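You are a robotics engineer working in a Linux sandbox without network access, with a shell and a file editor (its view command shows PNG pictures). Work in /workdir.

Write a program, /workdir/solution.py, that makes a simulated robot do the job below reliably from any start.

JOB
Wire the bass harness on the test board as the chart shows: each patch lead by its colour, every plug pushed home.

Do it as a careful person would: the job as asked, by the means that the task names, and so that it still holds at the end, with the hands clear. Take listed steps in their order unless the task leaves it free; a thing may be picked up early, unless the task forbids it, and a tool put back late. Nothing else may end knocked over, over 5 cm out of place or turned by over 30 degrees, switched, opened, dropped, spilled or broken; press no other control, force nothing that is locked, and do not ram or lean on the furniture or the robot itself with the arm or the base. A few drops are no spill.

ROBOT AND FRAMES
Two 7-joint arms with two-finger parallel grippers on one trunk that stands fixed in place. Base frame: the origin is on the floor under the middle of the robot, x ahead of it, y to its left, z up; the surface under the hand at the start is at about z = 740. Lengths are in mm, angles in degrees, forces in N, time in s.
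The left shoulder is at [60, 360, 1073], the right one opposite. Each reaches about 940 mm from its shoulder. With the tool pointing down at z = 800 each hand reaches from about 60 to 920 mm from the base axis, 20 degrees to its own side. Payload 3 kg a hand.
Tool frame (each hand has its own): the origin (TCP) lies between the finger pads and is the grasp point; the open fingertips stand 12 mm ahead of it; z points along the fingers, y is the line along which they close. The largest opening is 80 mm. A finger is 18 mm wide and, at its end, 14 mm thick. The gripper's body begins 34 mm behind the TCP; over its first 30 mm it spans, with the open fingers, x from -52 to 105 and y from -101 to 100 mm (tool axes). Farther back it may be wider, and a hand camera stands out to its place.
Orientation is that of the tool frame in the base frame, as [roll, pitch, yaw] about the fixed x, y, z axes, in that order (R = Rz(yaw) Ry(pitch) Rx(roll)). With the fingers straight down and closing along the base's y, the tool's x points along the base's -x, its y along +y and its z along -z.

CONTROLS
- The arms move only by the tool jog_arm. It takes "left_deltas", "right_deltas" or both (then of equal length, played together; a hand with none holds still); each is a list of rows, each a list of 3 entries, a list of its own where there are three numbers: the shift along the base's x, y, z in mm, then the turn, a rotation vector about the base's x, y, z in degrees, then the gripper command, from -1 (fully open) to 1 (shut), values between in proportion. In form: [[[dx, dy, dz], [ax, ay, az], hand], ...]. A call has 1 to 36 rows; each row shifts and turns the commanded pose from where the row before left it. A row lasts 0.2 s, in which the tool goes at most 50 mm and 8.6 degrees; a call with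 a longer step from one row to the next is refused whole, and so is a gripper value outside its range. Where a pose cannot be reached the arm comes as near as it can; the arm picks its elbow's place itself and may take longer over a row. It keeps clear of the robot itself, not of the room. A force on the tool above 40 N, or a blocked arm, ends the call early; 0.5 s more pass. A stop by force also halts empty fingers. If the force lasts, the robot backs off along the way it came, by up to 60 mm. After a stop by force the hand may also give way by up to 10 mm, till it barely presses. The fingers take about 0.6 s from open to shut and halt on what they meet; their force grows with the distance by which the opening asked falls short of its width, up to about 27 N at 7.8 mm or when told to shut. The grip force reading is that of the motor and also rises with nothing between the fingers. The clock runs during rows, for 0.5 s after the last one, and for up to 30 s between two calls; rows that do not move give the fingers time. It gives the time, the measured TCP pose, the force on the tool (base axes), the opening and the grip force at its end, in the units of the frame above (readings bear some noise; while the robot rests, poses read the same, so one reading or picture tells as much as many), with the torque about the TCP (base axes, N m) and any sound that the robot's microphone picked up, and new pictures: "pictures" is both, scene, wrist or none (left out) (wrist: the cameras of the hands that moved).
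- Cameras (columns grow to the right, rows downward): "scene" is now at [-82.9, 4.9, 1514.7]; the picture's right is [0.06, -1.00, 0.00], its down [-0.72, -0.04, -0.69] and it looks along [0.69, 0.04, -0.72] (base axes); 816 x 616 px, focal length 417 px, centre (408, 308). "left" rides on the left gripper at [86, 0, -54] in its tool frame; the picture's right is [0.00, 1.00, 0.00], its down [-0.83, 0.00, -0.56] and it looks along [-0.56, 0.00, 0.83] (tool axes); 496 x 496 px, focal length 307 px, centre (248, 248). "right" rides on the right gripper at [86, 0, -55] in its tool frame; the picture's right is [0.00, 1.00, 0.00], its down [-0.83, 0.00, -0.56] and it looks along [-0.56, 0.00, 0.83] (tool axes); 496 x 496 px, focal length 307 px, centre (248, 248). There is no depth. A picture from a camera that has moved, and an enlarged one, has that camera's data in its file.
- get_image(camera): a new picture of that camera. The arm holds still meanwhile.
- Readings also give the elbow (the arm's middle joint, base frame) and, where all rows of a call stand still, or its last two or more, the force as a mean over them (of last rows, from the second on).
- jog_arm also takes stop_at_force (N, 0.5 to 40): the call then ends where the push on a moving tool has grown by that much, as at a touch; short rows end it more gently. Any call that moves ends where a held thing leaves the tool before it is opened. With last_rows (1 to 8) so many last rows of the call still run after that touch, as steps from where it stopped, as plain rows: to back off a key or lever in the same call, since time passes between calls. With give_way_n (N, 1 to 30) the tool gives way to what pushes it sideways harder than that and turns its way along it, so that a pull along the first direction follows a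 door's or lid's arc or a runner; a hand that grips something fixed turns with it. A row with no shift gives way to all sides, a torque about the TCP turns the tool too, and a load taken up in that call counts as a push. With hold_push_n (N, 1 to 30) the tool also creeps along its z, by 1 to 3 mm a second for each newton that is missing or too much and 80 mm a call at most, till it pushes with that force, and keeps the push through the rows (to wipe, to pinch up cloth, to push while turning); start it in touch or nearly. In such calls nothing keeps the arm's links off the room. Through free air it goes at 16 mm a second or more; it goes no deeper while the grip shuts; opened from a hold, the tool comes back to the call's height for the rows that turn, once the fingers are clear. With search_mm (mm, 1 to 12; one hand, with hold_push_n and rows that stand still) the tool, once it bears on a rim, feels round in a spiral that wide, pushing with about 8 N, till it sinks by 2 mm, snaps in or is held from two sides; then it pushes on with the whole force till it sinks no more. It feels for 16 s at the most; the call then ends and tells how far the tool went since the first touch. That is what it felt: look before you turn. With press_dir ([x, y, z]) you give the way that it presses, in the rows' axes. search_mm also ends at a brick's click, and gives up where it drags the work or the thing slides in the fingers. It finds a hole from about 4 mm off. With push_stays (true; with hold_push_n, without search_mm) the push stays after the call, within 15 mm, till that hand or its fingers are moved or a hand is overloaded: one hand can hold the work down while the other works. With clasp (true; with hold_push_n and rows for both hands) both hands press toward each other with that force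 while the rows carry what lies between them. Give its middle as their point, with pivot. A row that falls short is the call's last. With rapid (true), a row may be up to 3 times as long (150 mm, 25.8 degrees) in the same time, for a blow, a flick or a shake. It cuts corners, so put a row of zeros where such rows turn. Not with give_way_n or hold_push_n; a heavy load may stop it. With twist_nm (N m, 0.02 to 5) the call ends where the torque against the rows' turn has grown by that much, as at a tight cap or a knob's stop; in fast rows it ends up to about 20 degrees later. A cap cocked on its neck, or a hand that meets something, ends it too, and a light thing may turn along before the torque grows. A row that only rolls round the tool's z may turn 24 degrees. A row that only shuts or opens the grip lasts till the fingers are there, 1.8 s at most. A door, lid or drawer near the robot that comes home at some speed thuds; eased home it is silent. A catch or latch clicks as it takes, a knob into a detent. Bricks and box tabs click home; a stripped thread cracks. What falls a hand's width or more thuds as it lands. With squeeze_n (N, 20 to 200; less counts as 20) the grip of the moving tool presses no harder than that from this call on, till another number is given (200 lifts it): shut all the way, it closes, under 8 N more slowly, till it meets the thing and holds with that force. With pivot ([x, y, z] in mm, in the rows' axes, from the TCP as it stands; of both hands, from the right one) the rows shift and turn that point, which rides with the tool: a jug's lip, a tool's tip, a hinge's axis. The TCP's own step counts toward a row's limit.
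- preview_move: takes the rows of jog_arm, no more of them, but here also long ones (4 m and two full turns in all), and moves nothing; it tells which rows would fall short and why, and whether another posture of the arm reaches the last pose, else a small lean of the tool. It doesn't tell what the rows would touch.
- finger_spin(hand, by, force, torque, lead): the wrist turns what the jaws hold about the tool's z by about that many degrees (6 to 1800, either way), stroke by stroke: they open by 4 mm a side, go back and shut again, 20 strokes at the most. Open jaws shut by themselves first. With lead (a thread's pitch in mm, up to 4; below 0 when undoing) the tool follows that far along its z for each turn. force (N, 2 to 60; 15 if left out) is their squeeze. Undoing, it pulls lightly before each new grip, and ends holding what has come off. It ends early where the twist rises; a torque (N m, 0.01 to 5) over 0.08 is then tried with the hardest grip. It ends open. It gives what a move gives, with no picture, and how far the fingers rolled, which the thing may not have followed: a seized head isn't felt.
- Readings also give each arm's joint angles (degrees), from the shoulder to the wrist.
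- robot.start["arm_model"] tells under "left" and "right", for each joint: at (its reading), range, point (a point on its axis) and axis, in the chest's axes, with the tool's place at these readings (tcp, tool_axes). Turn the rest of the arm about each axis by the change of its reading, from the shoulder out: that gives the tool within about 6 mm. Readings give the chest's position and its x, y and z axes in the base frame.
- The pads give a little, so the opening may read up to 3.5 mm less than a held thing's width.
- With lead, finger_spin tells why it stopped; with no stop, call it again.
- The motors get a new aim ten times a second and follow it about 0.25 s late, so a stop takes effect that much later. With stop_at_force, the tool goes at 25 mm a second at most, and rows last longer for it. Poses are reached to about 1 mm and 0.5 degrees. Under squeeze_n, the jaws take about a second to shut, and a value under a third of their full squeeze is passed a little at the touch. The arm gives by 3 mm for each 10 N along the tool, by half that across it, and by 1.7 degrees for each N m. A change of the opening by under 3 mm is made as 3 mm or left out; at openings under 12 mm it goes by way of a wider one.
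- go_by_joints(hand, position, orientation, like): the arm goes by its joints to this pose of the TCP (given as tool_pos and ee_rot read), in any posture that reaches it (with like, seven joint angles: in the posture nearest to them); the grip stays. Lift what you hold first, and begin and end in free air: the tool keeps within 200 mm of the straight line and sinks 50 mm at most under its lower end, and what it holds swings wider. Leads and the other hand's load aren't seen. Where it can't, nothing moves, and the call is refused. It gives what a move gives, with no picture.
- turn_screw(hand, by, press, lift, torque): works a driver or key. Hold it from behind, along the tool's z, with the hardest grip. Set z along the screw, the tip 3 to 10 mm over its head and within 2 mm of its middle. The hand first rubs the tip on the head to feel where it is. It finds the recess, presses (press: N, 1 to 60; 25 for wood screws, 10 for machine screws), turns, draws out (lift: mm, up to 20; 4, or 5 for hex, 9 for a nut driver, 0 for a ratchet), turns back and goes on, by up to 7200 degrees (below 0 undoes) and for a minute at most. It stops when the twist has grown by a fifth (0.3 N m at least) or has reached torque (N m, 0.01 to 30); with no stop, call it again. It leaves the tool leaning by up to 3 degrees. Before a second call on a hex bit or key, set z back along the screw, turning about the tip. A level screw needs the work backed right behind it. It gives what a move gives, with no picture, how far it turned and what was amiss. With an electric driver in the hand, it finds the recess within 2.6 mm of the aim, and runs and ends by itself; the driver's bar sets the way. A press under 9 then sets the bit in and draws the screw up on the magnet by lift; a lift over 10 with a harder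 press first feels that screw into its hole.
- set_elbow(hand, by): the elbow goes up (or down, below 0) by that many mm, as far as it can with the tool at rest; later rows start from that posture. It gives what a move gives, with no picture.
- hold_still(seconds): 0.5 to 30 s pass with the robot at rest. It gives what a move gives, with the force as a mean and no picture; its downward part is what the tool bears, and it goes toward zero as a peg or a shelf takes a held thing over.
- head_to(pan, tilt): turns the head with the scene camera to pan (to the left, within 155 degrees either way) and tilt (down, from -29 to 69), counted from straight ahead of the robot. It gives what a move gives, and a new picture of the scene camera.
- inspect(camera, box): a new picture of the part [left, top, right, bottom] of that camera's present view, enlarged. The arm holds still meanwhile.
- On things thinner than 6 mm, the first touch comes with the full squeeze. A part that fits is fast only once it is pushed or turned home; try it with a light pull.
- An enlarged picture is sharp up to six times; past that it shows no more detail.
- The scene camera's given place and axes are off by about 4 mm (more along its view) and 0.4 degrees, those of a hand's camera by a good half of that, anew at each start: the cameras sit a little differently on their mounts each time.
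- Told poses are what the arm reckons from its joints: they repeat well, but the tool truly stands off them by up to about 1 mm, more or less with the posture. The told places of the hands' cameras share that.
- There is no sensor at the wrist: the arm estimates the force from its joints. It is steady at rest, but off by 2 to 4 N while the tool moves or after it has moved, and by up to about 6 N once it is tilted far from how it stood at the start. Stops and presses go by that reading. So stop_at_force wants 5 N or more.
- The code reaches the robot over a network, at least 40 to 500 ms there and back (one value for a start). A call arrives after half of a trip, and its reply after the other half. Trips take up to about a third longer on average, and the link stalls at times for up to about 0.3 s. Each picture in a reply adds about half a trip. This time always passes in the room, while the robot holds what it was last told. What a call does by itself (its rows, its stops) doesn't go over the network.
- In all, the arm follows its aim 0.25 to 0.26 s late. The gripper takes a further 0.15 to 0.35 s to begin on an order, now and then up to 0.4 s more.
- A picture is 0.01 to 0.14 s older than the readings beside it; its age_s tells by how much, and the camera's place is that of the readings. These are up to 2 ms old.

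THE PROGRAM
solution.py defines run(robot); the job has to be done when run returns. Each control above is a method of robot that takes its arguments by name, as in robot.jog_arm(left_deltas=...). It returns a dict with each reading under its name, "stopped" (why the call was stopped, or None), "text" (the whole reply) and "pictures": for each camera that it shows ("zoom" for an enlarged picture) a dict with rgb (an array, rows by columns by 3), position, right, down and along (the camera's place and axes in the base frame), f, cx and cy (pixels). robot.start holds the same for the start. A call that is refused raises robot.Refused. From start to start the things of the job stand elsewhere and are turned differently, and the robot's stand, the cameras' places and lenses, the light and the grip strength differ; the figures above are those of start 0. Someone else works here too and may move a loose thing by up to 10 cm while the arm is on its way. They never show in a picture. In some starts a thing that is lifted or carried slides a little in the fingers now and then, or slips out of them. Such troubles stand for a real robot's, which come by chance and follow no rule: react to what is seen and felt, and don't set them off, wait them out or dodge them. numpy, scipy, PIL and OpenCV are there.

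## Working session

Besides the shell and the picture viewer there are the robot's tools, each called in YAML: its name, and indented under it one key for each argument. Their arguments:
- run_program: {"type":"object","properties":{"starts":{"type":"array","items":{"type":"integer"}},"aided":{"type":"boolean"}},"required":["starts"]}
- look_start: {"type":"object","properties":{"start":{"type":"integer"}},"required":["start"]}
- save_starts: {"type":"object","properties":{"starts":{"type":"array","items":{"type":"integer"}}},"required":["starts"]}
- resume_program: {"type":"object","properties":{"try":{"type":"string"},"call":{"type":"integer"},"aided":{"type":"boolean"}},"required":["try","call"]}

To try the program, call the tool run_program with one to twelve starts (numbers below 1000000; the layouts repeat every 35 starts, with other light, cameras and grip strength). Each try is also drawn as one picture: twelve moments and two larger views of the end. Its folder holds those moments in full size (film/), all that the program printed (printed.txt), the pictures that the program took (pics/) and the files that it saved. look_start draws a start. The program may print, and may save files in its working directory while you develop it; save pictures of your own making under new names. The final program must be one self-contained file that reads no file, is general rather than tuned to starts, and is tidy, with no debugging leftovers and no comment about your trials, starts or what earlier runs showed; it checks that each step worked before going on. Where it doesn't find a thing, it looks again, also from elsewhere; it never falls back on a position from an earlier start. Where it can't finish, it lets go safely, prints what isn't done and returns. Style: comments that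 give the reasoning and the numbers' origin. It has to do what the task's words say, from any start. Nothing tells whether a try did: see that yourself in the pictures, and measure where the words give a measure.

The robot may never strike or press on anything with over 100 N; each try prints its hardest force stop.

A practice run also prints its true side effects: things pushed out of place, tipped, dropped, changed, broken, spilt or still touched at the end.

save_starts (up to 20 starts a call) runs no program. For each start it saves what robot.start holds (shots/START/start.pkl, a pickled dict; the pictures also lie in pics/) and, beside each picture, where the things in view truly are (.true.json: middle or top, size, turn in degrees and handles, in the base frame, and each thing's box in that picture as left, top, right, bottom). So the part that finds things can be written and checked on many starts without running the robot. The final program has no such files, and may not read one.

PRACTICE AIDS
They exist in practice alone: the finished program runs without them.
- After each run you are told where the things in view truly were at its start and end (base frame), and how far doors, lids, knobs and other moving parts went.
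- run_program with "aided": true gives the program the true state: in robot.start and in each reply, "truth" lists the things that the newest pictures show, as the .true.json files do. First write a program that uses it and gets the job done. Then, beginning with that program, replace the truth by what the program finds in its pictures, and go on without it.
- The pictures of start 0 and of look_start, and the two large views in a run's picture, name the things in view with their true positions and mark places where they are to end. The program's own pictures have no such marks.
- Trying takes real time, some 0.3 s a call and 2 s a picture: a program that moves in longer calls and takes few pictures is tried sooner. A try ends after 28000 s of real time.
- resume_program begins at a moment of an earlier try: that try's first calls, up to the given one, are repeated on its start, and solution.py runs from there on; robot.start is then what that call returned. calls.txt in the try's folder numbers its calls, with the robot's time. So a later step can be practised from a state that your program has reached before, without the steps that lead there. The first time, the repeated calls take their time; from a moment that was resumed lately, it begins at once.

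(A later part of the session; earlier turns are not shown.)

run_program:
  starts: [2]

```text
start 2: the program ran to its end; ended at 712 s after 399 calls; force stops 2, the hardest at 53 N; side effects: none; picture: runs/017_start2/film.png
truly, at the start (base frame, mm): red patch lead middle [638.0, 317.0, 743.0]; red plug middle [741.0, 332.0, 746.0], turned -92.0 degrees; red plug middle [739.0, 294.0, 746.0], turned -92.0 degrees; white patch lead middle [584.0, -365.0, 743.0]; white plug middle [681.0, -408.0, 746.0], turned -125.0 degrees; white plug middle [659.0, -440.0, 746.0], turned -125.0 degrees; blue patch lead middle [529.0, 128.0, 743.0]; blue plug middle [635.0, 138.0, 746.0], turned -95.0 degrees; blue plug middle [631.0, 100.0, 746.0], turned -95.0 degrees; green patch lead middle [656.0, -522.0, 743.0]; green plug middle [762.0, -512.0, 746.0], turned -95.0 degrees; green plug middle [758.0, -550.0, 746.0], turned -95.0 degrees
truly, at the end (base frame, mm): red patch lead middle [587.0, 21.0, 762.0]; red plug middle [679.0, -61.0, 780.0], turned 90.0 degrees; red plug middle [678.0, 103.0, 779.0], turned 90.0 degrees; white patch lead middle [582.0, -40.0, 762.0]; white plug middle [681.0, 15.0, 780.0], turned -90.0 degrees; white plug middle [682.0, -97.0, 780.0], turned -90.0 degrees; blue patch lead middle [582.0, -189.0, 764.0]; blue plug middle [682.0, -245.0, 780.0], turned 90.0 degrees; blue plug middle [681.0, -133.0, 780.0], turned 90.0 degrees; green patch lead middle [608.0, -296.0, 772.0]; green plug middle [623.0, -375.0, 754.0], turned 170.0 degrees; green plug middle [680.0, -333.0, 780.0], turned -90.0 degrees
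Trying again: the right arm was stopped: stopped in row 4 (right hand): the force on the tool passed its limit at 53 N (the readings are from after the stop); the commanded pose is now the measured one.
Trying again: the green plug didn't go home.
Trying again: the right arm was stopped: stopped in row 13 (right hand): the force on the tool passed its limit at 44 N (the readings are from after the stop); the commanded pose is now the measured one.
seated [0, 1, 2, 3, 4, 5, 6, 7]
```

```bash
cd /workdir; ls; wc -l src/*.py; ls runs/017_start2 | head -100
```

```text
boards.pkl
frames.pkl
pics
runs
shots
solution.py
src
start0
tools
v
   24 src/debug.py
  140 src/p1_model.py
  145 src/p2_see.py
  177 src/p3_leads.py
   64 src/p4_close.py
  172 src/p5_arm.py
  478 src/p6_job.py
 1200 total
calls.txt
d001_pinch.png
d003_hover.png
d009_hover.png
d014_pinch.png
d016_hover.png
d022_hover.png
d027_pinch.png
d030_pinch.png
d032_hover.png
d038_hover.png
d043_pinch.png
d045_hover.png
d051_pinch.png
d052_pinch.png
d055_hover.png
d061_hover.png
d065_pinch.png
d068_pinch.png
d070_hover.png
film
film.png
h004_table.pkl
h005_front.pkl
h007_in.pkl
h010_table.pkl
h011_front.pkl
h013_in.pkl
h017_table.pkl
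h018_front.pkl
h020_in.pkl
h023_table.pkl
h024_front.pkl
h026_in.pkl
h033_table.pkl
h034_front.pkl
h036_in.pkl
h039_table.pkl
h040_front.pkl
h042_in.pkl
h046_table.pkl
h047_front.pkl
h049_in.pkl
h056_table.pkl
h057_front.pkl
h059_in.pkl
h062_table.pkl
h071_table.pkl
h072_front.pkl
h074_in.pkl
log.txt
pics
printed.txt
solution.py
```

```bash
cd /workdir; cat src/p1_model.py src/p2_see.py
```

```text
"""Wire the bass harness on the test board as its chart shows.

The head camera finds the board, the chart and the leads, and the wiring is read off the chart.
Then, lead by lead in the chart's order:
  1. The lead is lifted by the middle of its cord till both plugs hang free, and is laid down
     before its sockets while the hand draws back, so that both plugs point at the board.
  2. Each plug is taken by its barrel, measured in the fingers, set before its socket (measured
     by the same hand camera) and pushed in till it snaps.
At the end every socket is looked at once more.

Lengths are in mm, angles in degrees, places in the base frame. On the board, u runs forward
from the plane of the sockets and v to the left from the middle of their row.
"""
import itertools
from dataclasses import dataclass, field

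import cv2
import numpy as np
from scipy import optimize, sparse, spatial
from scipy.spatial.transform import Rotation

HANDS = ("left", "right")
COLOURS = ("red", "white", "blue", "green")     # in the order of the chart's list

# ---- Sizes of the things, as measured in camera pictures ---------------------------------------
TABLE = 740.0                                   # height of the table top (task description)
TABLE_FRONT = -245.0                            # u of its front edge
SOCKET_V = (218.0, 130.0, 54.0, 18.0, -18.0, -54.0, -130.0, -218.0)     # left to right
SOCKET_UP = 40.0                                # their axes over the table
RING_R = 7.5                                    # the metal ring round each socket
BASE = (-5, 88, -266, 266, 16)                  # u from, to, v from, to, height
BLOCKS = ((0, 50, 186, 250, 77),                # battery
          (0, 48, 104, 156, 66), (9, 35, 80, 180, 84),          # neck pickup: box, bar
          (0, 72, -78, 78, 62), (33, 57, -58, 58, 80),          # preamp: box, knobs
          (0, 48, -156, -104, 66), (9, 35, -180, -80, 84),      # bridge pickup: box, bar
          (0, 50, -250, -186, 70))              # output jack
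CHART_WIDE, CHART_HIGH, CHART_LEAN = 420.0, 302.0, 30.0         # the printed face
CHART_DEEP = 173.0                              # its wedge-shaped stand
TERMINAL_X = (-167.0, -99.5, -44.5, -15.0, 15.0, 44.5, 99.5, 167.0)     # dots of the diagram
TERMINAL_Y = 191.0                              # and their height along the face
BARREL_R, BARREL_HALF = 5.5, 14.0               # the coloured part of a plug
BOOT = 9.0                                      # the black sleeve behind it
PIN = {"red": 9.5, "white": 14.0, "blue": 14.0, "green": 14.0}
CORD_R, CORD_LONG = 2.0, 340.0

# ---- The hand, in its tool frame (task description; the split into parts from pictures) --------
FINGER_END, FINGER_HALF, FINGER_THICK = 12.0, 9.0, 14.0
PAD_X, PAD_THICK, PAD_TIP, PAD_REAR = 9.0, 9.15, 9.15, -5.35    # a finger's dark pad, as drawn
HAND_PARTS = ((-24, 32, -101, 101, -100, -34),  # body: x from, to, y from, to, z from, to
              (-53, -24, -17, 17, -86, -48),    # box opposite the camera
              (32, 110, -14, 14, -90, -50),     # camera on its bracket
              (-55, 55, -55, 55, -260, -100))   # wrist


class Failed(Exception):
    """A step didn't work; the text says which."""


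def heading(angle):
    """The level unit vector at this angle from the base's x."""
    a = np.radians(angle)
    return np.stack([np.cos(a), np.sin(a), np.zeros_like(a)], -1)


def wrap(angle):
    return (angle + 180.0) % 360.0 - 180.0


def corners(x0, x1, y0, y1, z0, z1):
    return np.array(list(itertools.product((x0, x1), (y0, y1), (z0, z1))), float)


def tool_axes(yaw, pitch=0.0, roll=0.0):
    """The tool's axes as columns. At zero the fingers point down and close along y, with the
    camera on the robot's side; pitch swings the fingers forward, roll to the left."""
    turn = Rotation.from_euler("ZXY", [yaw, roll, -pitch], degrees=True)
    return turn.as_matrix() @ np.diag([-1.0, 1.0, -1.0])


@dataclass
class Frame:
    """A place on the table and a direction: the board's or the chart's own coordinates."""
    x: float
    y: float
    yaw: float

    def axes(self):
        return np.array([heading(self.yaw), heading(self.yaw + 90), [0, 0, 1]])

    def to_base(self, local):
        return np.asarray(local, float) @ self.axes() + [self.x, self.y, TABLE]

    def to_local(self, point):
        return (np.asarray(point, float) - [self.x, self.y, TABLE]) @ self.axes().T


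def socket_place(board, socket):
    return board.to_base([0, SOCKET_V[socket], SOCKET_UP])


def chart_point(chart, right, up):
    """A point of the chart's face, counted from the middle of its lower edge."""
    lean = np.radians(CHART_LEAN)
    right, up = np.broadcast_arrays(right, up)
    return chart.to_base(np.stack([up * np.sin(lean), -right, up * np.cos(lean)], -1))


def block_corners(board):
    return [board.to_base(corners(*block[:4], BASE[4], block[4])) for block in BLOCKS]


def chart_corners(chart):
    """The chart's stand, with 8 mm to spare."""
    half, top = CHART_WIDE / 2 + 8, CHART_HIGH * np.cos(np.radians(CHART_LEAN)) + 8
    return chart.to_base(np.vstack([corners(-8, CHART_DEEP, -half, half, 0, 0),
                                    corners(CHART_DEEP - 30, CHART_DEEP, -half, half, top, top)]))


def clearance(points, board, chart):
    """How far each point stays from the board and the chart; zero inside them."""
    local = board.to_local(points)
    gap = np.full(local.shape[:-1], np.inf)
    for u0, u1, v0, v1, top in (BASE,) + BLOCKS:
        outside = np.maximum(np.maximum([u0, v0, -99] - local, local - [u1, v1, top]), 0)
        gap = np.minimum(gap, np.linalg.norm(outside, axis=-1))
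    u, v, z = np.moveaxis(chart.to_local(points), -1, 0)
    lean = np.radians(CHART_LEAN)
    to_chart = np.maximum.reduce([z * np.sin(lean) - u * np.cos(lean), abs(v) - CHART_WIDE / 2,
                                  z - CHART_HIGH * np.cos(lean), u - CHART_DEEP])
    # The chart is placed by the head camera alone, whose error is some 10 mm at that distance.
    return np.minimum(gap, np.maximum(to_chart - 12, 0))


def finger_corners(opening, side):
    """A convex hull round one finger, which thickens outward toward the hand's body."""
    w = opening / 2
    hull = np.vstack([corners(-9.5, 9.5, w, w + FINGER_THICK, FINGER_END, FINGER_END),
                      corners(-10, 10, w, w + 17, -10, -10),
                      corners(-13, 13, w + 8, w + 36, -34, -34)])
    return hull * [1, side, 1]


# ==== Pictures ==================================================================================

class View:
    """A picture with its camera. `shift` corrects the told place of the camera, and `hidden`
    lists convex bodies (by their corners) that cover parts of the picture."""

    def __init__(self, picture, shift=0.0, hidden=()):
        self.rgb = np.asarray(picture["rgb"], np.float32)
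        self.place = np.asarray(picture["position"], float) + shift
        self.axes = np.array([picture["right"], picture["down"], picture["along"]], float)
        self.f = float(picture["f"])
        self.centre = np.array([picture["cx"], picture["cy"]]) - 0.5    # as an array index
        self.free = self.uncovered(hidden)

    def project(self, points):
        d = (np.asarray(points, float) - self.place) @ self.axes.T
        return self.centre + self.f * d[..., :2] / np.maximum(d[..., 2:], 1.0)

    def ray(self, pixel):
        d = (np.asarray(pixel, float) - self.centre) / self.f
        d = d @ self.axes[:2] + self.axes[2]
        return d / np.linalg.norm(d, axis=-1, keepdims=True)

    def uncovered(self, bodies):
        mask = np.ones(self.rgb.shape[:2], np.float32)
        for body in bodies:
            outline = cv2.convexHull(np.clip(self.project(body), -2e4, 2e4).astype(np.int32))
            cv2.fillConvexPoly(mask, outline, 0)
        return mask

    def sample(self, points, image=None):
        """The picture (or an image made from it) where these points of space appear."""
        return read(self.rgb if image is None else image, self.project(points))

    def sees(self, points):
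        pixel = self.project(points)
        inside = ((pixel >= 0) & (pixel <= np.array(self.free.shape[::-1]) - 1)).all(-1)
        return inside & (read(self.free, pixel) > 0.99)


def read(image, pixels):
    """Interpolated values of an image at (column, row) pairs in an array of any shape."""
    flat = np.asarray(pixels, np.float32).reshape(-1, 2)
    count, wide = len(flat), 4096               # remap takes no more than 32767 in a row
    flat = np.resize(flat, (-(-count // wide), min(count, wide), 2))
    values = cv2.remap(image, flat, None, cv2.INTER_LINEAR, borderMode=cv2.BORDER_REPLICATE)
    return values.reshape((-1,) + image.shape[2:])[:count].reshape(np.shape(pixels)[:-1] + image.shape[2:])


def log_of(rgb):
    """Logarithms make contrasts independent of the light; the offset tames noise in the dark."""
    return np.log(np.maximum(rgb, 0) + 12.0)


def disc(diameter):
    return cv2.getStructuringElement(cv2.MORPH_ELLIPSE, (diameter, diameter))


def level_grid(x0, x1, y0, y1, z):
    """Points 1 mm apart on a level plane; the first index runs along x, the second along y."""
    x, y = np.meshgrid(np.arange(x0, x1), np.arange(y0, y1), indexing="ij")
    return np.stack([x, y, np.full(x.shape, z)], -1)


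def tints(log):
    """How red, blue and green each pixel is, scaled to about 1 on a lead. Wood and floor tiles
    are reddish too, but hold far more green than blue, which the red lead doesn't."""
    r, g, b = np.moveaxis(log, -1, 0)
    return {"red": (r - g - 0.9 * np.maximum(g - b - 0.15, 0)) / 1.1,
            "blue": (b - np.maximum(r, g)) / 0.7,
            "green": (g - np.maximum(r, b)) / 0.7}


# ==== Finding the board and the chart ===========================================================

def find_board(view):
    """The board by its row of eight bright rings with dark holes, or None."""
    grid = level_grid(400, 1000, -500, 450, TABLE + SOCKET_UP)
    grey = log_of(view.sample(grid).mean(-1))
    radius = np.hypot(*np.mgrid[-12:13, -12:13])

    def mean_over(mask):
        return cv2.filter2D(grey, -1, (mask / mask.sum()).astype(np.float32))

    ring = mean_over((radius > 3.5) & (radius < 6.3))
    rings = np.minimum(ring - mean_over((radius > 8.5) & (radius < 11)),
                       2 * (ring - mean_over(radius < 1.5)))
    rings = np.clip(cv2.dilate(rings, disc(3)), 0, 0.6) / 0.6 * view.sees(grid)
    best, board = 0.7, None                     # at least this share of the rings must show
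    for yaw in np.arange(-20, 20.1, 0.4):
        steps = np.rint(np.outer(SOCKET_V, heading(yaw + 90)[:2])).astype(int)
        score = np.mean([np.roll(rings, -step, (0, 1)) for step in steps], 0)
        score = cv2.GaussianBlur(score.astype(np.float32), (0, 0), 1)
        if score.max() > best:
            best = score.max()
            board = Frame(*grid[np.unravel_index(score.argmax(), score.shape)][:2], yaw)
    return board


def find_chart(view, board, guess=None):
    """The chart by the upper and side edges of its white face, or None. The blue channel sets
    it off best from the beige wall."""
    blue = log_of(cv2.GaussianBlur(view.rgb[..., 2], (0, 0), 0.8))
    half, along = CHART_WIDE / 2, np.linspace(0.03, 0.97, 14)
    side = CHART_HIGH * (0.25 + 0.75 * along)   # the board may hide the lowest quarter

    def rim(inset):
        return np.vstack([chart_point(Frame(0, 0, 0), a, b) for a, b in (
            (CHART_WIDE * along - half, CHART_HIGH - inset), (inset - half, side), (half - inset, side))])

    def search(xs, ys, yaws, inset):
        best, found = 0.0, None
        places = np.stack(np.meshgrid(xs, ys, [0.0]), -1).reshape(-1, 1, 3)
        for yaw in yaws:
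            inner, outer = (view.sample(places + rim(d) @ Frame(0, 0, yaw).axes(), blue) for d in (inset, -inset))
            score = np.clip(inner - outer, -0.3, 0.3).mean(1) / 0.3
            if score.max() > best:
                best, found = score.max(), Frame(*places[score.argmax(), 0, :2], yaw)
        return found, best

    if guess is None:
        guess, _ = search(board.x + np.arange(60, 330, 6), board.y + np.arange(-330, 330, 6),
                          board.yaw + np.arange(-24, 25, 3), 7)
    score = 0.0
    for step, inset in ((2.0, 4.0), (0.7, 1.5)):
        if guess is not None:
            near = np.arange(-6, 7) * step
            guess, score = search(guess.x + near, guess.y + near, guess.yaw + near / 3, inset)
    return guess if score > 0.55 else None


def read_chart(view, chart):
    """The two sockets of each colour, or None. The diagram shows the sockets in their order on
    the board, each with a dot from which a wire of the lead's colour runs down."""
    paper = np.median(log_of(view.sample(chart_point(chart, np.linspace(-190, 190, 40), 45.0))), 0)
    wiring = {colour: [] for colour in COLOURS}
    for socket, x in enumerate(TERMINAL_X):
        strip = chart_point(chart, x + np.arange(-7, 7.1, 0.5)[:, None], TERMINAL_Y - np.arange(0.0, 18))
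        strength = {colour: np.median(tint, 1).max()
                    for colour, tint in tints(log_of(view.sample(strip)) - paper).items()}
        colour = max(strength, key=strength.get)
        wiring[colour if strength[colour] > 0.35 else "white"].append(socket)
    return wiring if all(len(pair) == 2 for pair in wiring.values()) else None
```

```bash
cd /workdir; cat src/p3_leads.py src/p4_close.py src/p5_arm.py
```

```text
# ==== Finding the leads =========================================================================

@dataclass
class Plug:
    place: np.ndarray                           # middle of the barrel
    yaw: float                                  # where the pin points
    score: float

    def at(self, ahead):
        return self.place + np.multiply.outer(ahead, heading(self.yaw))


@dataclass
class Lead:
    plugs: list = field(default_factory=list)
    cord: np.ndarray = field(default_factory=lambda: np.zeros((0, 3)))      # points of its middle line
    run: np.ndarray = field(default_factory=lambda: np.zeros(0))            # their way to the nearer plug
    gaps: np.ndarray = field(default_factory=lambda: np.zeros((0, 3)))      # where something covers it

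    def course(self, k):
        """The cord's direction at its point k, toward the nearer plug."""
        near = np.linalg.norm(self.cord - self.cord[k], axis=1) < 10
        offsets = self.cord[near] - self.cord[near].mean(0)
        line = np.linalg.svd(offsets)[2][0]
        return -line if (offsets @ line) @ self.run[near] > 0 else line

    def points(self):
        """Points along all of the lead."""
        return np.vstack([self.cord] + [plug.at(np.arange(-24.0, 27, 3)) for plug in self.plugs])


class TopView:
    """A picture laid out on a level plane at 1 mm a pixel, with a map for each colour that is
    near 1 on that lead and near 0 elsewhere."""

    def __init__(self, view, box, z=TABLE + 4, blocks=()):
        self.view = view
        self.grid = level_grid(*box, z)
        self.valid = view.sees(self.grid)
        log = cv2.GaussianBlur(log_of(view.sample(self.grid)), (0, 0), 0.7)
        if self.valid.any():
            log -= np.median(log[self.valid], 0)        # most of it is the grey table
        self.light = log.mean(-1)
        self.maps = {colour: self.narrow(tint, 0.0) for colour, tint in tints(log).items()}
        # White stands out in all three channels from the table near by, which may lie in shade.
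        pale = log.min(-1)
        nearby = cv2.medianBlur(np.clip(np.where(self.valid, pale, 0) * 100 + 160, 0, 255).astype(np.uint8), 41)
        self.maps["white"] = self.narrow(pale, (nearby.astype(np.float32) - 160) / 100) / 0.4
        # The blocks on the board have white print and a green battery.
        beside = view.sample(self.grid, view.uncovered(blocks)) > 0.99
        for colour in ("white", "green"):
            self.maps[colour] *= beside

    def narrow(self, image, floor):
        """Keeps what rises over the floor and is narrower than 19 mm: plugs and cords, but not
        furniture or patches of light."""
        broad = cv2.morphologyEx(np.where(self.valid, image, np.float32(9)), cv2.MORPH_OPEN, disc(19))
        return np.where(self.valid, np.maximum(image - np.maximum(broad, floor), 0), 0)

    def value(self, image, points):
        """A map's value where these points of space appear in it."""
        camera, sight = self.view.place, np.asarray(points, float) - self.view.place
        on_plane = camera + sight * (self.grid[0, 0, 2] - camera[2]) / np.minimum(sight[..., 2:], -1e-3)
        return read(image, (on_plane - self.grid[0, 0])[..., 1::-1])

    def others(self, colour):
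        return np.maximum.reduce([self.maps[other] for other in COLOURS if other != colour])

    def plugs(self, colour):
        """Up to two plugs: a filled barrel with bare flanks and a black boot behind it."""
        image = self.maps[colour]
        solid = cv2.GaussianBlur(cv2.morphologyEx(image, cv2.MORPH_OPEN, disc(7)), (0, 0), 2)
        peaks = np.argwhere((solid >= cv2.dilate(solid, disc(11))) & (solid > 0.2))
        peaks = sorted(map(tuple, peaks), key=lambda peak: -solid[peak])[:14]
        found = []
        for peak in peaks:
            level = float(solid[peak])
            plug = Plug(self.grid[peak], 0.0, 0.0)
            for shifts, yaws in ((np.arange(-12, 13, 2.0), np.arange(-180, 180, 10.0)),
                                 (np.arange(-2, 2.1, 0.5), np.arange(-8, 9, 2.0))):
                plug = self.best_plug(image, level, plug.place, shifts, plug.yaw + yaws)
            plug.score *= min(1.0, 0.5 + level)
            found.append(plug)
        plugs = []
        for plug in sorted(found, key=lambda plug: -plug.score):
            apart = all(np.linalg.norm(plug.at(np.array([-9.0, 0, 9]))[:, None] - other.at(np.array([-9.0, 0, 9])),
                                       axis=-1).min() > 8 for other in plugs)
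            if plug.score > 0.8 and apart and len(plugs) < 2:
                plugs.append(plug)
        return plugs

    def best_plug(self, image, level, place, shifts, yaws):
        ahead, aside = heading(yaws)[:, None, None, None], heading(yaws + 90)[:, None, None, None]
        place = np.array([*place[:2], self.grid[0, 0, 2]])
        places = place + shifts[:, None, None] * ahead + shifts[:, None] / 3 * aside

        def patch(image, along, across):
            along, across = (a.reshape(-1, 1) for a in np.meshgrid(along, across))
            return self.value(image, places[..., None, :] + (along * ahead + across * aside)[:, :, None])

        def filled(along, across):
            return np.clip(patch(image, along, across) / level, 0, 1).mean(-1)

        barrel = np.arange(-12, 13, 3.0)
        around = patch(self.light, (16, 19, 22), (-9, 9)).mean(-1), patch(self.light, (-16, -19, -22), (-9, 9)).mean(-1)
        boot = np.clip(np.maximum(*around) - patch(self.light, (-17, -18.5, -20), (-1, 1)).mean(-1), 0, 0.8) / 0.8
        score = (0.7 * filled(barrel, (-4, -2, 0, 2, 4)) - 0.5 * filled(barrel, (-8.5, 8.5))
                 - 0.2 * filled((17, 19), (-3, 0, 3)) + 0.3 * boot + 0.15 * filled((-27, -30, -33), (0,)))
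        k = np.unravel_index(score.argmax(), score.shape)
        return Plug(places[k], float(wrap(yaws[k[0]])), float(score[k]))

    def cord_points(self, colour, plugs):
        """Points 2 mm apart on the ridges of a colour's map, outside the plugs."""
        image = cv2.GaussianBlur(self.maps[colour], (0, 0), 0.8)
        level = np.mean([self.value(image, plug.place) for plug in plugs]) if plugs else 1.0
        points = self.grid[(image > max(0.16, 0.27 * level)) & (image > 0.8 * cv2.dilate(image, disc(5)))]
        for plug in plugs:
            points = points[np.linalg.norm((points[:, None] - plug.at(np.arange(-12.0, 27, 2)))[..., :2], axis=-1).min(1) > 9]
        if len(points) == 0:
            return points
        tree = spatial.cKDTree(points)
        points = np.array([points[near].mean(0) for near in tree.query_ball_point(points, 2.9)])
        return points[np.unique(np.rint(points / 2), axis=0, return_index=True)[1]]

    def lead(self, colour, more=()):
        """A lead's plugs and the cord that hangs together with them. With `more` top views from
        other places, the cord's height is measured; without, it is taken to lie on the table."""
        plugs = self.plugs(colour)
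        points = self.cord_points(colour, plugs)
        if more and len(points):
            points = self.raise_cord(colour, points, more)
        return follow_cord(plugs, points)

    def raise_cord(self, colour, points, more):
        """Slides each point along its line of sight to where the other views show the cord too."""
        heights = TABLE + CORD_R + np.arange(0.0, 112, 2)
        sight = points - self.view.place
        tries = self.view.place + sight[:, None] * ((heights - self.view.place[2]) / sight[:, 2:])[..., None]
        own = np.maximum(self.value(self.maps[colour], points), 0.2)[:, None]
        match = np.mean([np.where(top.view.sees(tries), np.minimum(top.value(top.maps[colour], tries) / own, 1.2), 0.4)
                         for top in more], 0)
        match = np.array([match[near].mean(0) for near in spatial.cKDTree(points).query_ball_point(points, 6)])
        best = (match - 0.002 * (heights - TABLE)).argmax(1)    # in doubt, the lower
        return tries[np.arange(len(points)), best]

    def lying_on(self, colour, lead, other, other_lead):
        """At how many places the other lead interrupts this one."""
        if len(lead.gaps) == 0 or len(other_lead.points()) == 0:
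            return 0
        near = spatial.cKDTree(other_lead.points()[:, :2]).query(lead.gaps[:, :2])[0] < 7
        shown = self.value(self.maps[other], lead.gaps) > self.value(self.maps[colour], lead.gaps)
        return int((near & shown).sum())


def follow_cord(plugs, points):
    """Walks from the plugs' boots along the points. It may jump 20 mm, which takes it under a
    plug or cord that lies across, but jumps cost extra, so it doesn't cut across the loop."""
    if not plugs or len(points) < 3:
        return Lead(plugs)
    nodes = np.vstack([plug.at(-BARREL_HALF - BOOT) for plug in plugs] + [points])
    a, b = spatial.cKDTree(nodes).query_pairs(20, output_type="ndarray").T
    step = np.linalg.norm(nodes[a] - nodes[b], axis=1)
    cost = sparse.csr_matrix((step + 0.3 * np.maximum(step - 4, 0) ** 2 + 1e-3, (a, b)), (len(nodes),) * 2)
    paid, before, _ = sparse.csgraph.dijkstra(cost, False, range(len(plugs)), True, min_only=True)
    run, gaps = np.where(np.isfinite(paid), 0.0, np.inf), []
    for node in np.argsort(paid):
        if before[node] >= 0:
            jump = np.linalg.norm(nodes[node] - nodes[before[node]])
            run[node] = run[before[node]] + jump
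            if jump > 4.5 and before[node] >= len(plugs):
                gaps.append((nodes[node] + nodes[before[node]]) / 2)
    # With one plug in view the walk may cover the whole cord; its far half counts from the other end.
    run = np.minimum(run, CORD_LONG - run)
    keep = run > 0
    return Lead(plugs, nodes[keep], run[keep], np.reshape(gaps, (-1, 3)))


# ==== Close measurements with a hand camera =====================================================

def climb(score, start, steps, reach=3, rounds=4):
    """Coarse-to-fine grid search. `score` rates many rows of parameters at once."""
    best = np.asarray(start, float)
    offsets = np.array(list(itertools.product(range(-reach, reach + 1), repeat=len(best))))
    for k in range(rounds):
        tries = best + offsets * np.asarray(steps) / 2.5 ** k
        rating = score(tries, 2.5 ** -k)
        best = tries[rating.argmax()]
    return best, float(rating.max())


def contrast(bright, dark, full=0.6):
    """Near 1 where `bright` is at least `full` (a logarithm) over `dark`."""
    return np.tanh((bright - dark) / full)


def camera_error(view, pose, width):
    """Where the camera truly sits, less its told place (tool axes), or None. It is told some
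    3 mm wrong, but the dark finger pads are where the robot says, so three edges of each pad
    fix it: the tip, the joint with the pale finger, and the far rear edge."""
    along = np.linspace(0.2, 0.8, 5)[:, None]
    edges, outward = [], []
    for side in (-1, 1):
        inner, outer = side * (width / 2 + 1), side * (width / 2 + PAD_THICK)
        for a, b, out in (([PAD_X, inner, PAD_TIP], [PAD_X, outer, PAD_TIP], [0, 0, 1]),
                          ([PAD_X, outer, PAD_TIP], [PAD_X, outer, PAD_REAR], [0, side, 0]),
                          ([-PAD_X, inner, PAD_REAR], [-PAD_X, outer, PAD_REAR], [0, 0, -1])):
            edges.append(a + along * np.subtract(b, a))
            outward.append(np.tile(out, (len(along), 1)))
    edges, outward = np.vstack(edges), np.vstack(outward)
    grey = log_of(cv2.GaussianBlur(view.rgb.mean(-1), (0, 0), 1.0))

    def score(errors, scale):
        points, gap = edges - errors[:, None], max(1.2 * scale, 0.35) * outward
        return contrast(view.sample(on_tool(pose, points + gap), grey),
                        view.sample(on_tool(pose, points - gap), grey), 1.0).mean(1)

    error, rating = climb(score, np.zeros(3), np.full(3, 1.2), reach=7)
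    return error if rating > 0.3 else None


def find_ring(view, board, place, spread):
    """The middle of a socket's ring near this place, and the ring's radius, both as they would
    be in the plane of the board's face; or None."""
    plane = board.axes()[1:]
    turn = np.radians(np.arange(0, 360, 10))
    circle = np.stack([np.cos(turn), np.sin(turn)], -1) @ plane
    grey = log_of(cv2.GaussianBlur(view.rgb.mean(-1), (0, 0), 1.0))

    def score(tries, scale):
        middle, radius = place + (tries[:, :2] @ plane)[:, None], tries[:, 2, None, None]
        gap = max(1.2 * scale, 0.25)
        rim = contrast(view.sample(middle + (radius - gap) * circle, grey),
                       view.sample(middle + (radius + gap) * circle, grey), 1.0).mean(1)
        hole = contrast(view.sample(middle + 0.75 * radius * circle[::3], grey),
                        view.sample(middle + 0.8 * circle[::3], grey)).mean(1)
        return 0.8 * rim + 0.2 * hole

    best, rating = climb(score, [0, 0, RING_R], [spread / 8, spread / 8, 0.1], reach=8)
    return (place + best[:2] @ plane, best[2]) if rating > 0.5 else None


# ==== One arm ===================================================================================

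def pose_of(place, yaw=0.0, pitch=0.0, roll=0.0):
    """Poses are six numbers: the TCP's place, then the angles that tool_axes takes."""
    return np.array([*place, yaw, pitch, roll], float)


def moved(pose, shift):
    return pose + np.r_[shift, 0, 0, 0]


def raised(pose, by):
    return moved(pose, [0, 0, by])


def on_tool(pose, points):
    """Base coordinates of points given in the tool frame."""
    return pose[:3] + np.asarray(points, float) @ tool_axes(*pose[3:]).T


def tip_drop(pitch):
    """How far the lowest edge of the fingertips lies under the TCP."""
    return FINGER_END * np.cos(np.radians(pitch)) + FINGER_HALF * abs(np.sin(np.radians(pitch)))


def lattice(x0, x1, y0, y1, z0, z1, step):
    axes = [np.linspace(a, b, int((b - a) // step) + 2) for a, b in ((x0, x1), (y0, y1), (z0, z1))]
    return np.stack(np.meshgrid(*axes), -1).reshape(-1, 3)


BODY_POINTS = np.vstack([lattice(*part, 22 if part[4] > -200 else 60) for part in HAND_PARTS])


def finger_points(opening):
    rings = [finger_corners(opening, side).reshape(3, 8, 3) for side in (-1, 1)]
    return np.vstack([(ring[k] + share * (ring[k + 1] - ring[k]))
                      for ring in rings for k in (0, 1) for share in (0, 0.5, 1)])


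class Arm:
    """The robot's rows are steps from the pose last commanded, so this class keeps that pose."""

    def __init__(self, robot, hand):
        self.robot, self.hand = robot, hand
        self.side = 1 if hand == "left" else -1
        self.shoulder = np.array([60.0, 360.0 * self.side, 1073.0])     # task description
        self.home = pose_of([400, 515 * self.side, 1060])   # leaves the table in the head camera's view
        self.reply = robot.start
        self.aim = np.zeros(6)
        self.aim = self.pose()
        self.opening = 80.0
        self.camera_error = None                # true place of its camera less the told one, tool axes

    # ---- readings
    def pose(self):
        axes = Rotation.from_euler("xyz", self.reply[self.hand + "_ee_rot"], degrees=True).as_matrix()
        yaw, roll, pitch = Rotation.from_matrix(axes @ np.diag([-1.0, 1, -1])).as_euler("ZXY", degrees=True)
        return pose_of(self.reply[self.hand + "_tool_pos"], self.aim[3] + wrap(yaw - self.aim[3]), -pitch, roll)

    def width(self):
        return self.reply[self.hand + "_grip_width"]

    def force(self):
        return np.array(self.reply.get(self.hand + "_mean force", self.reply[self.hand + "_force"]), float)

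    def heard(self, sound):
        return any(line.startswith("heard") and sound in line for line in self.reply["text"].splitlines())

    # ---- reach
    def slack(self, pose):
        """How much reach is left at a pose; negative if it can't be taken. The wrist's middle
        lies 207 mm behind the TCP and 88 mm aside, and gets 715 mm from the shoulder at most
        (arm_model). The last joint turns 119 degrees outward and 209 inward."""
        axes = tool_axes(*pose[3:])
        flange = pose[:3] - 207 * axes[:, 2] - self.shoulder
        out = flange - axes[:, 2] * (flange @ axes[:, 2])
        out /= np.linalg.norm(out)
        twist = np.degrees(np.arctan2(-out @ axes[:, 1], -out @ axes[:, 0]))
        expected = pose[3] - np.degrees(np.arctan2(flange[1], flange[0]))
        twist = self.side * (expected + wrap(twist - expected))
        return min(705 - np.linalg.norm(flange - 88 * out), 3 * (107 - twist), 3 * (twist + 195))

    # ---- moving
    def jog(self, rows, **options):
        options.setdefault("pictures", "none")
        self.reply = self.robot.jog_arm(**{self.hand + "_deltas": rows}, **options)
        if self.reply["stopped"]:
            self.aim = self.pose()
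        return self.reply["stopped"]

    def rows_to(self, pose, step):
        """Rows for a straight move of at most `step` mm and 8 degrees each."""
        start, way = self.aim, pose - self.aim
        count = int(max(np.linalg.norm(way[:3]) / step, abs(way[3:]).sum() / 8)) + 1
        rows = []
        for k in range(count):
            a, b = start + way * k / count, start + way * (k + 1) / count
            turn = Rotation.from_matrix(tool_axes(*b[3:]) @ tool_axes(*a[3:]).T).as_rotvec(degrees=True)
            rows.append([(b - a)[:3].tolist(), turn.tolist(), 1 - self.opening / 40])
        self.aim = pose.copy()
        return rows

    def still(self, count):
        return [[[0, 0, 0], [0, 0, 0], 1 - self.opening / 40]] * count

    def move(self, *poses, step=40.0, rest=1, **options):
        """Goes through the poses; returns why it was stopped, or None."""
        rows = [row for pose in poses for row in self.rows_to(pose, step)] + self.still(rest)
        for k in range(0, len(rows), 36):
            if self.jog(rows[k:k + 36], **options):
                return self.reply["stopped"]
        return None

    def go(self, *poses, **options):
        """A move through free air, which has to arrive."""
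        stopped = self.move(*poses, **options)
        if stopped:
            raise Failed(f"the {self.hand} arm was stopped: {stopped}")
        if np.linalg.norm((self.pose() - self.aim)[:3]) > 6:
            self.jog(self.still(4))             # it may just be late
            if np.linalg.norm((self.pose() - self.aim)[:3]) > 6:
                self.aim = self.pose()
                raise Failed(f"the {self.hand} arm didn't reach its aim")

    def settle(self, pose):
        """The joints stick a little, so the arm stops up to 1 mm off its aim. Aiming past the
        pose by most of the miss halves that."""
        for _ in range(3):
            miss = pose - self.pose()
            if abs(miss[1:3]).max() < 0.35 and abs(miss[3:]).max() < 0.6:
                break
            self.go(self.aim + 0.7 * miss, rest=1)

    def grip(self, opening):
        self.opening = opening
        self.jog(self.still(5))

    # ---- looking
    def view(self, picture, hidden=()):
        pose = self.pose()
        shift = 0.0 if self.camera_error is None else tool_axes(*pose[3:]) @ self.camera_error
        return View(picture, shift, [*hidden, *self.own_parts()])

    def own_parts(self):
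        """The fingers and the hand's body, with a margin, as they cover the hand's picture."""
        pose, width = self.pose(), self.width()
        fingers = [np.vstack([finger_corners(width + more, side) + [0, 0, 1.5] for more in (-3, 5)]) for side in (-1, 1)]
        return [on_tool(pose, part) for part in fingers + [corners(-24, 34, -101, 101, -40, -31)]]

    def look(self, hidden=()):
        return self.view(self.robot.get_image(camera=self.hand)["pictures"][self.hand], hidden)

    def zoom(self, points, hidden=()):
        """An enlarged picture that holds these points. The camera's data come from the task
        description, which is close enough to choose the part."""
        pose = self.pose()
        right, down, along = np.array([[0, 1, 0], [-0.83, 0, -0.56], [-0.56, 0, 0.83]]) @ tool_axes(*pose[3:]).T
        whole = View(dict(rgb=np.zeros((496, 496, 3)), position=on_tool(pose, [86, 0, -54]),
                          right=right, down=down, along=along, f=307, cx=248, cy=248))
        reply = self.robot.inspect(camera=self.hand, box=zoom_box(whole, points))
        return self.view(reply["pictures"]["zoom"], hidden)


def zoom_box(view, points):
    """A box of the picture's own shape round these points; six times is as sharp as it gets."""
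    size = np.array(view.rgb.shape[1::-1])
    pixels = np.clip(view.project(points).reshape(-1, 2), 0, size)
    half = size / 2 * np.clip(((np.ptp(pixels, axis=0) + 12) / size).max(), 1 / 6, 1)
    middle = np.clip((pixels.min(0) + pixels.max(0)) / 2, half, size - half)
    return [int(a) for a in np.rint(np.r_[middle - half, middle + half])]
```

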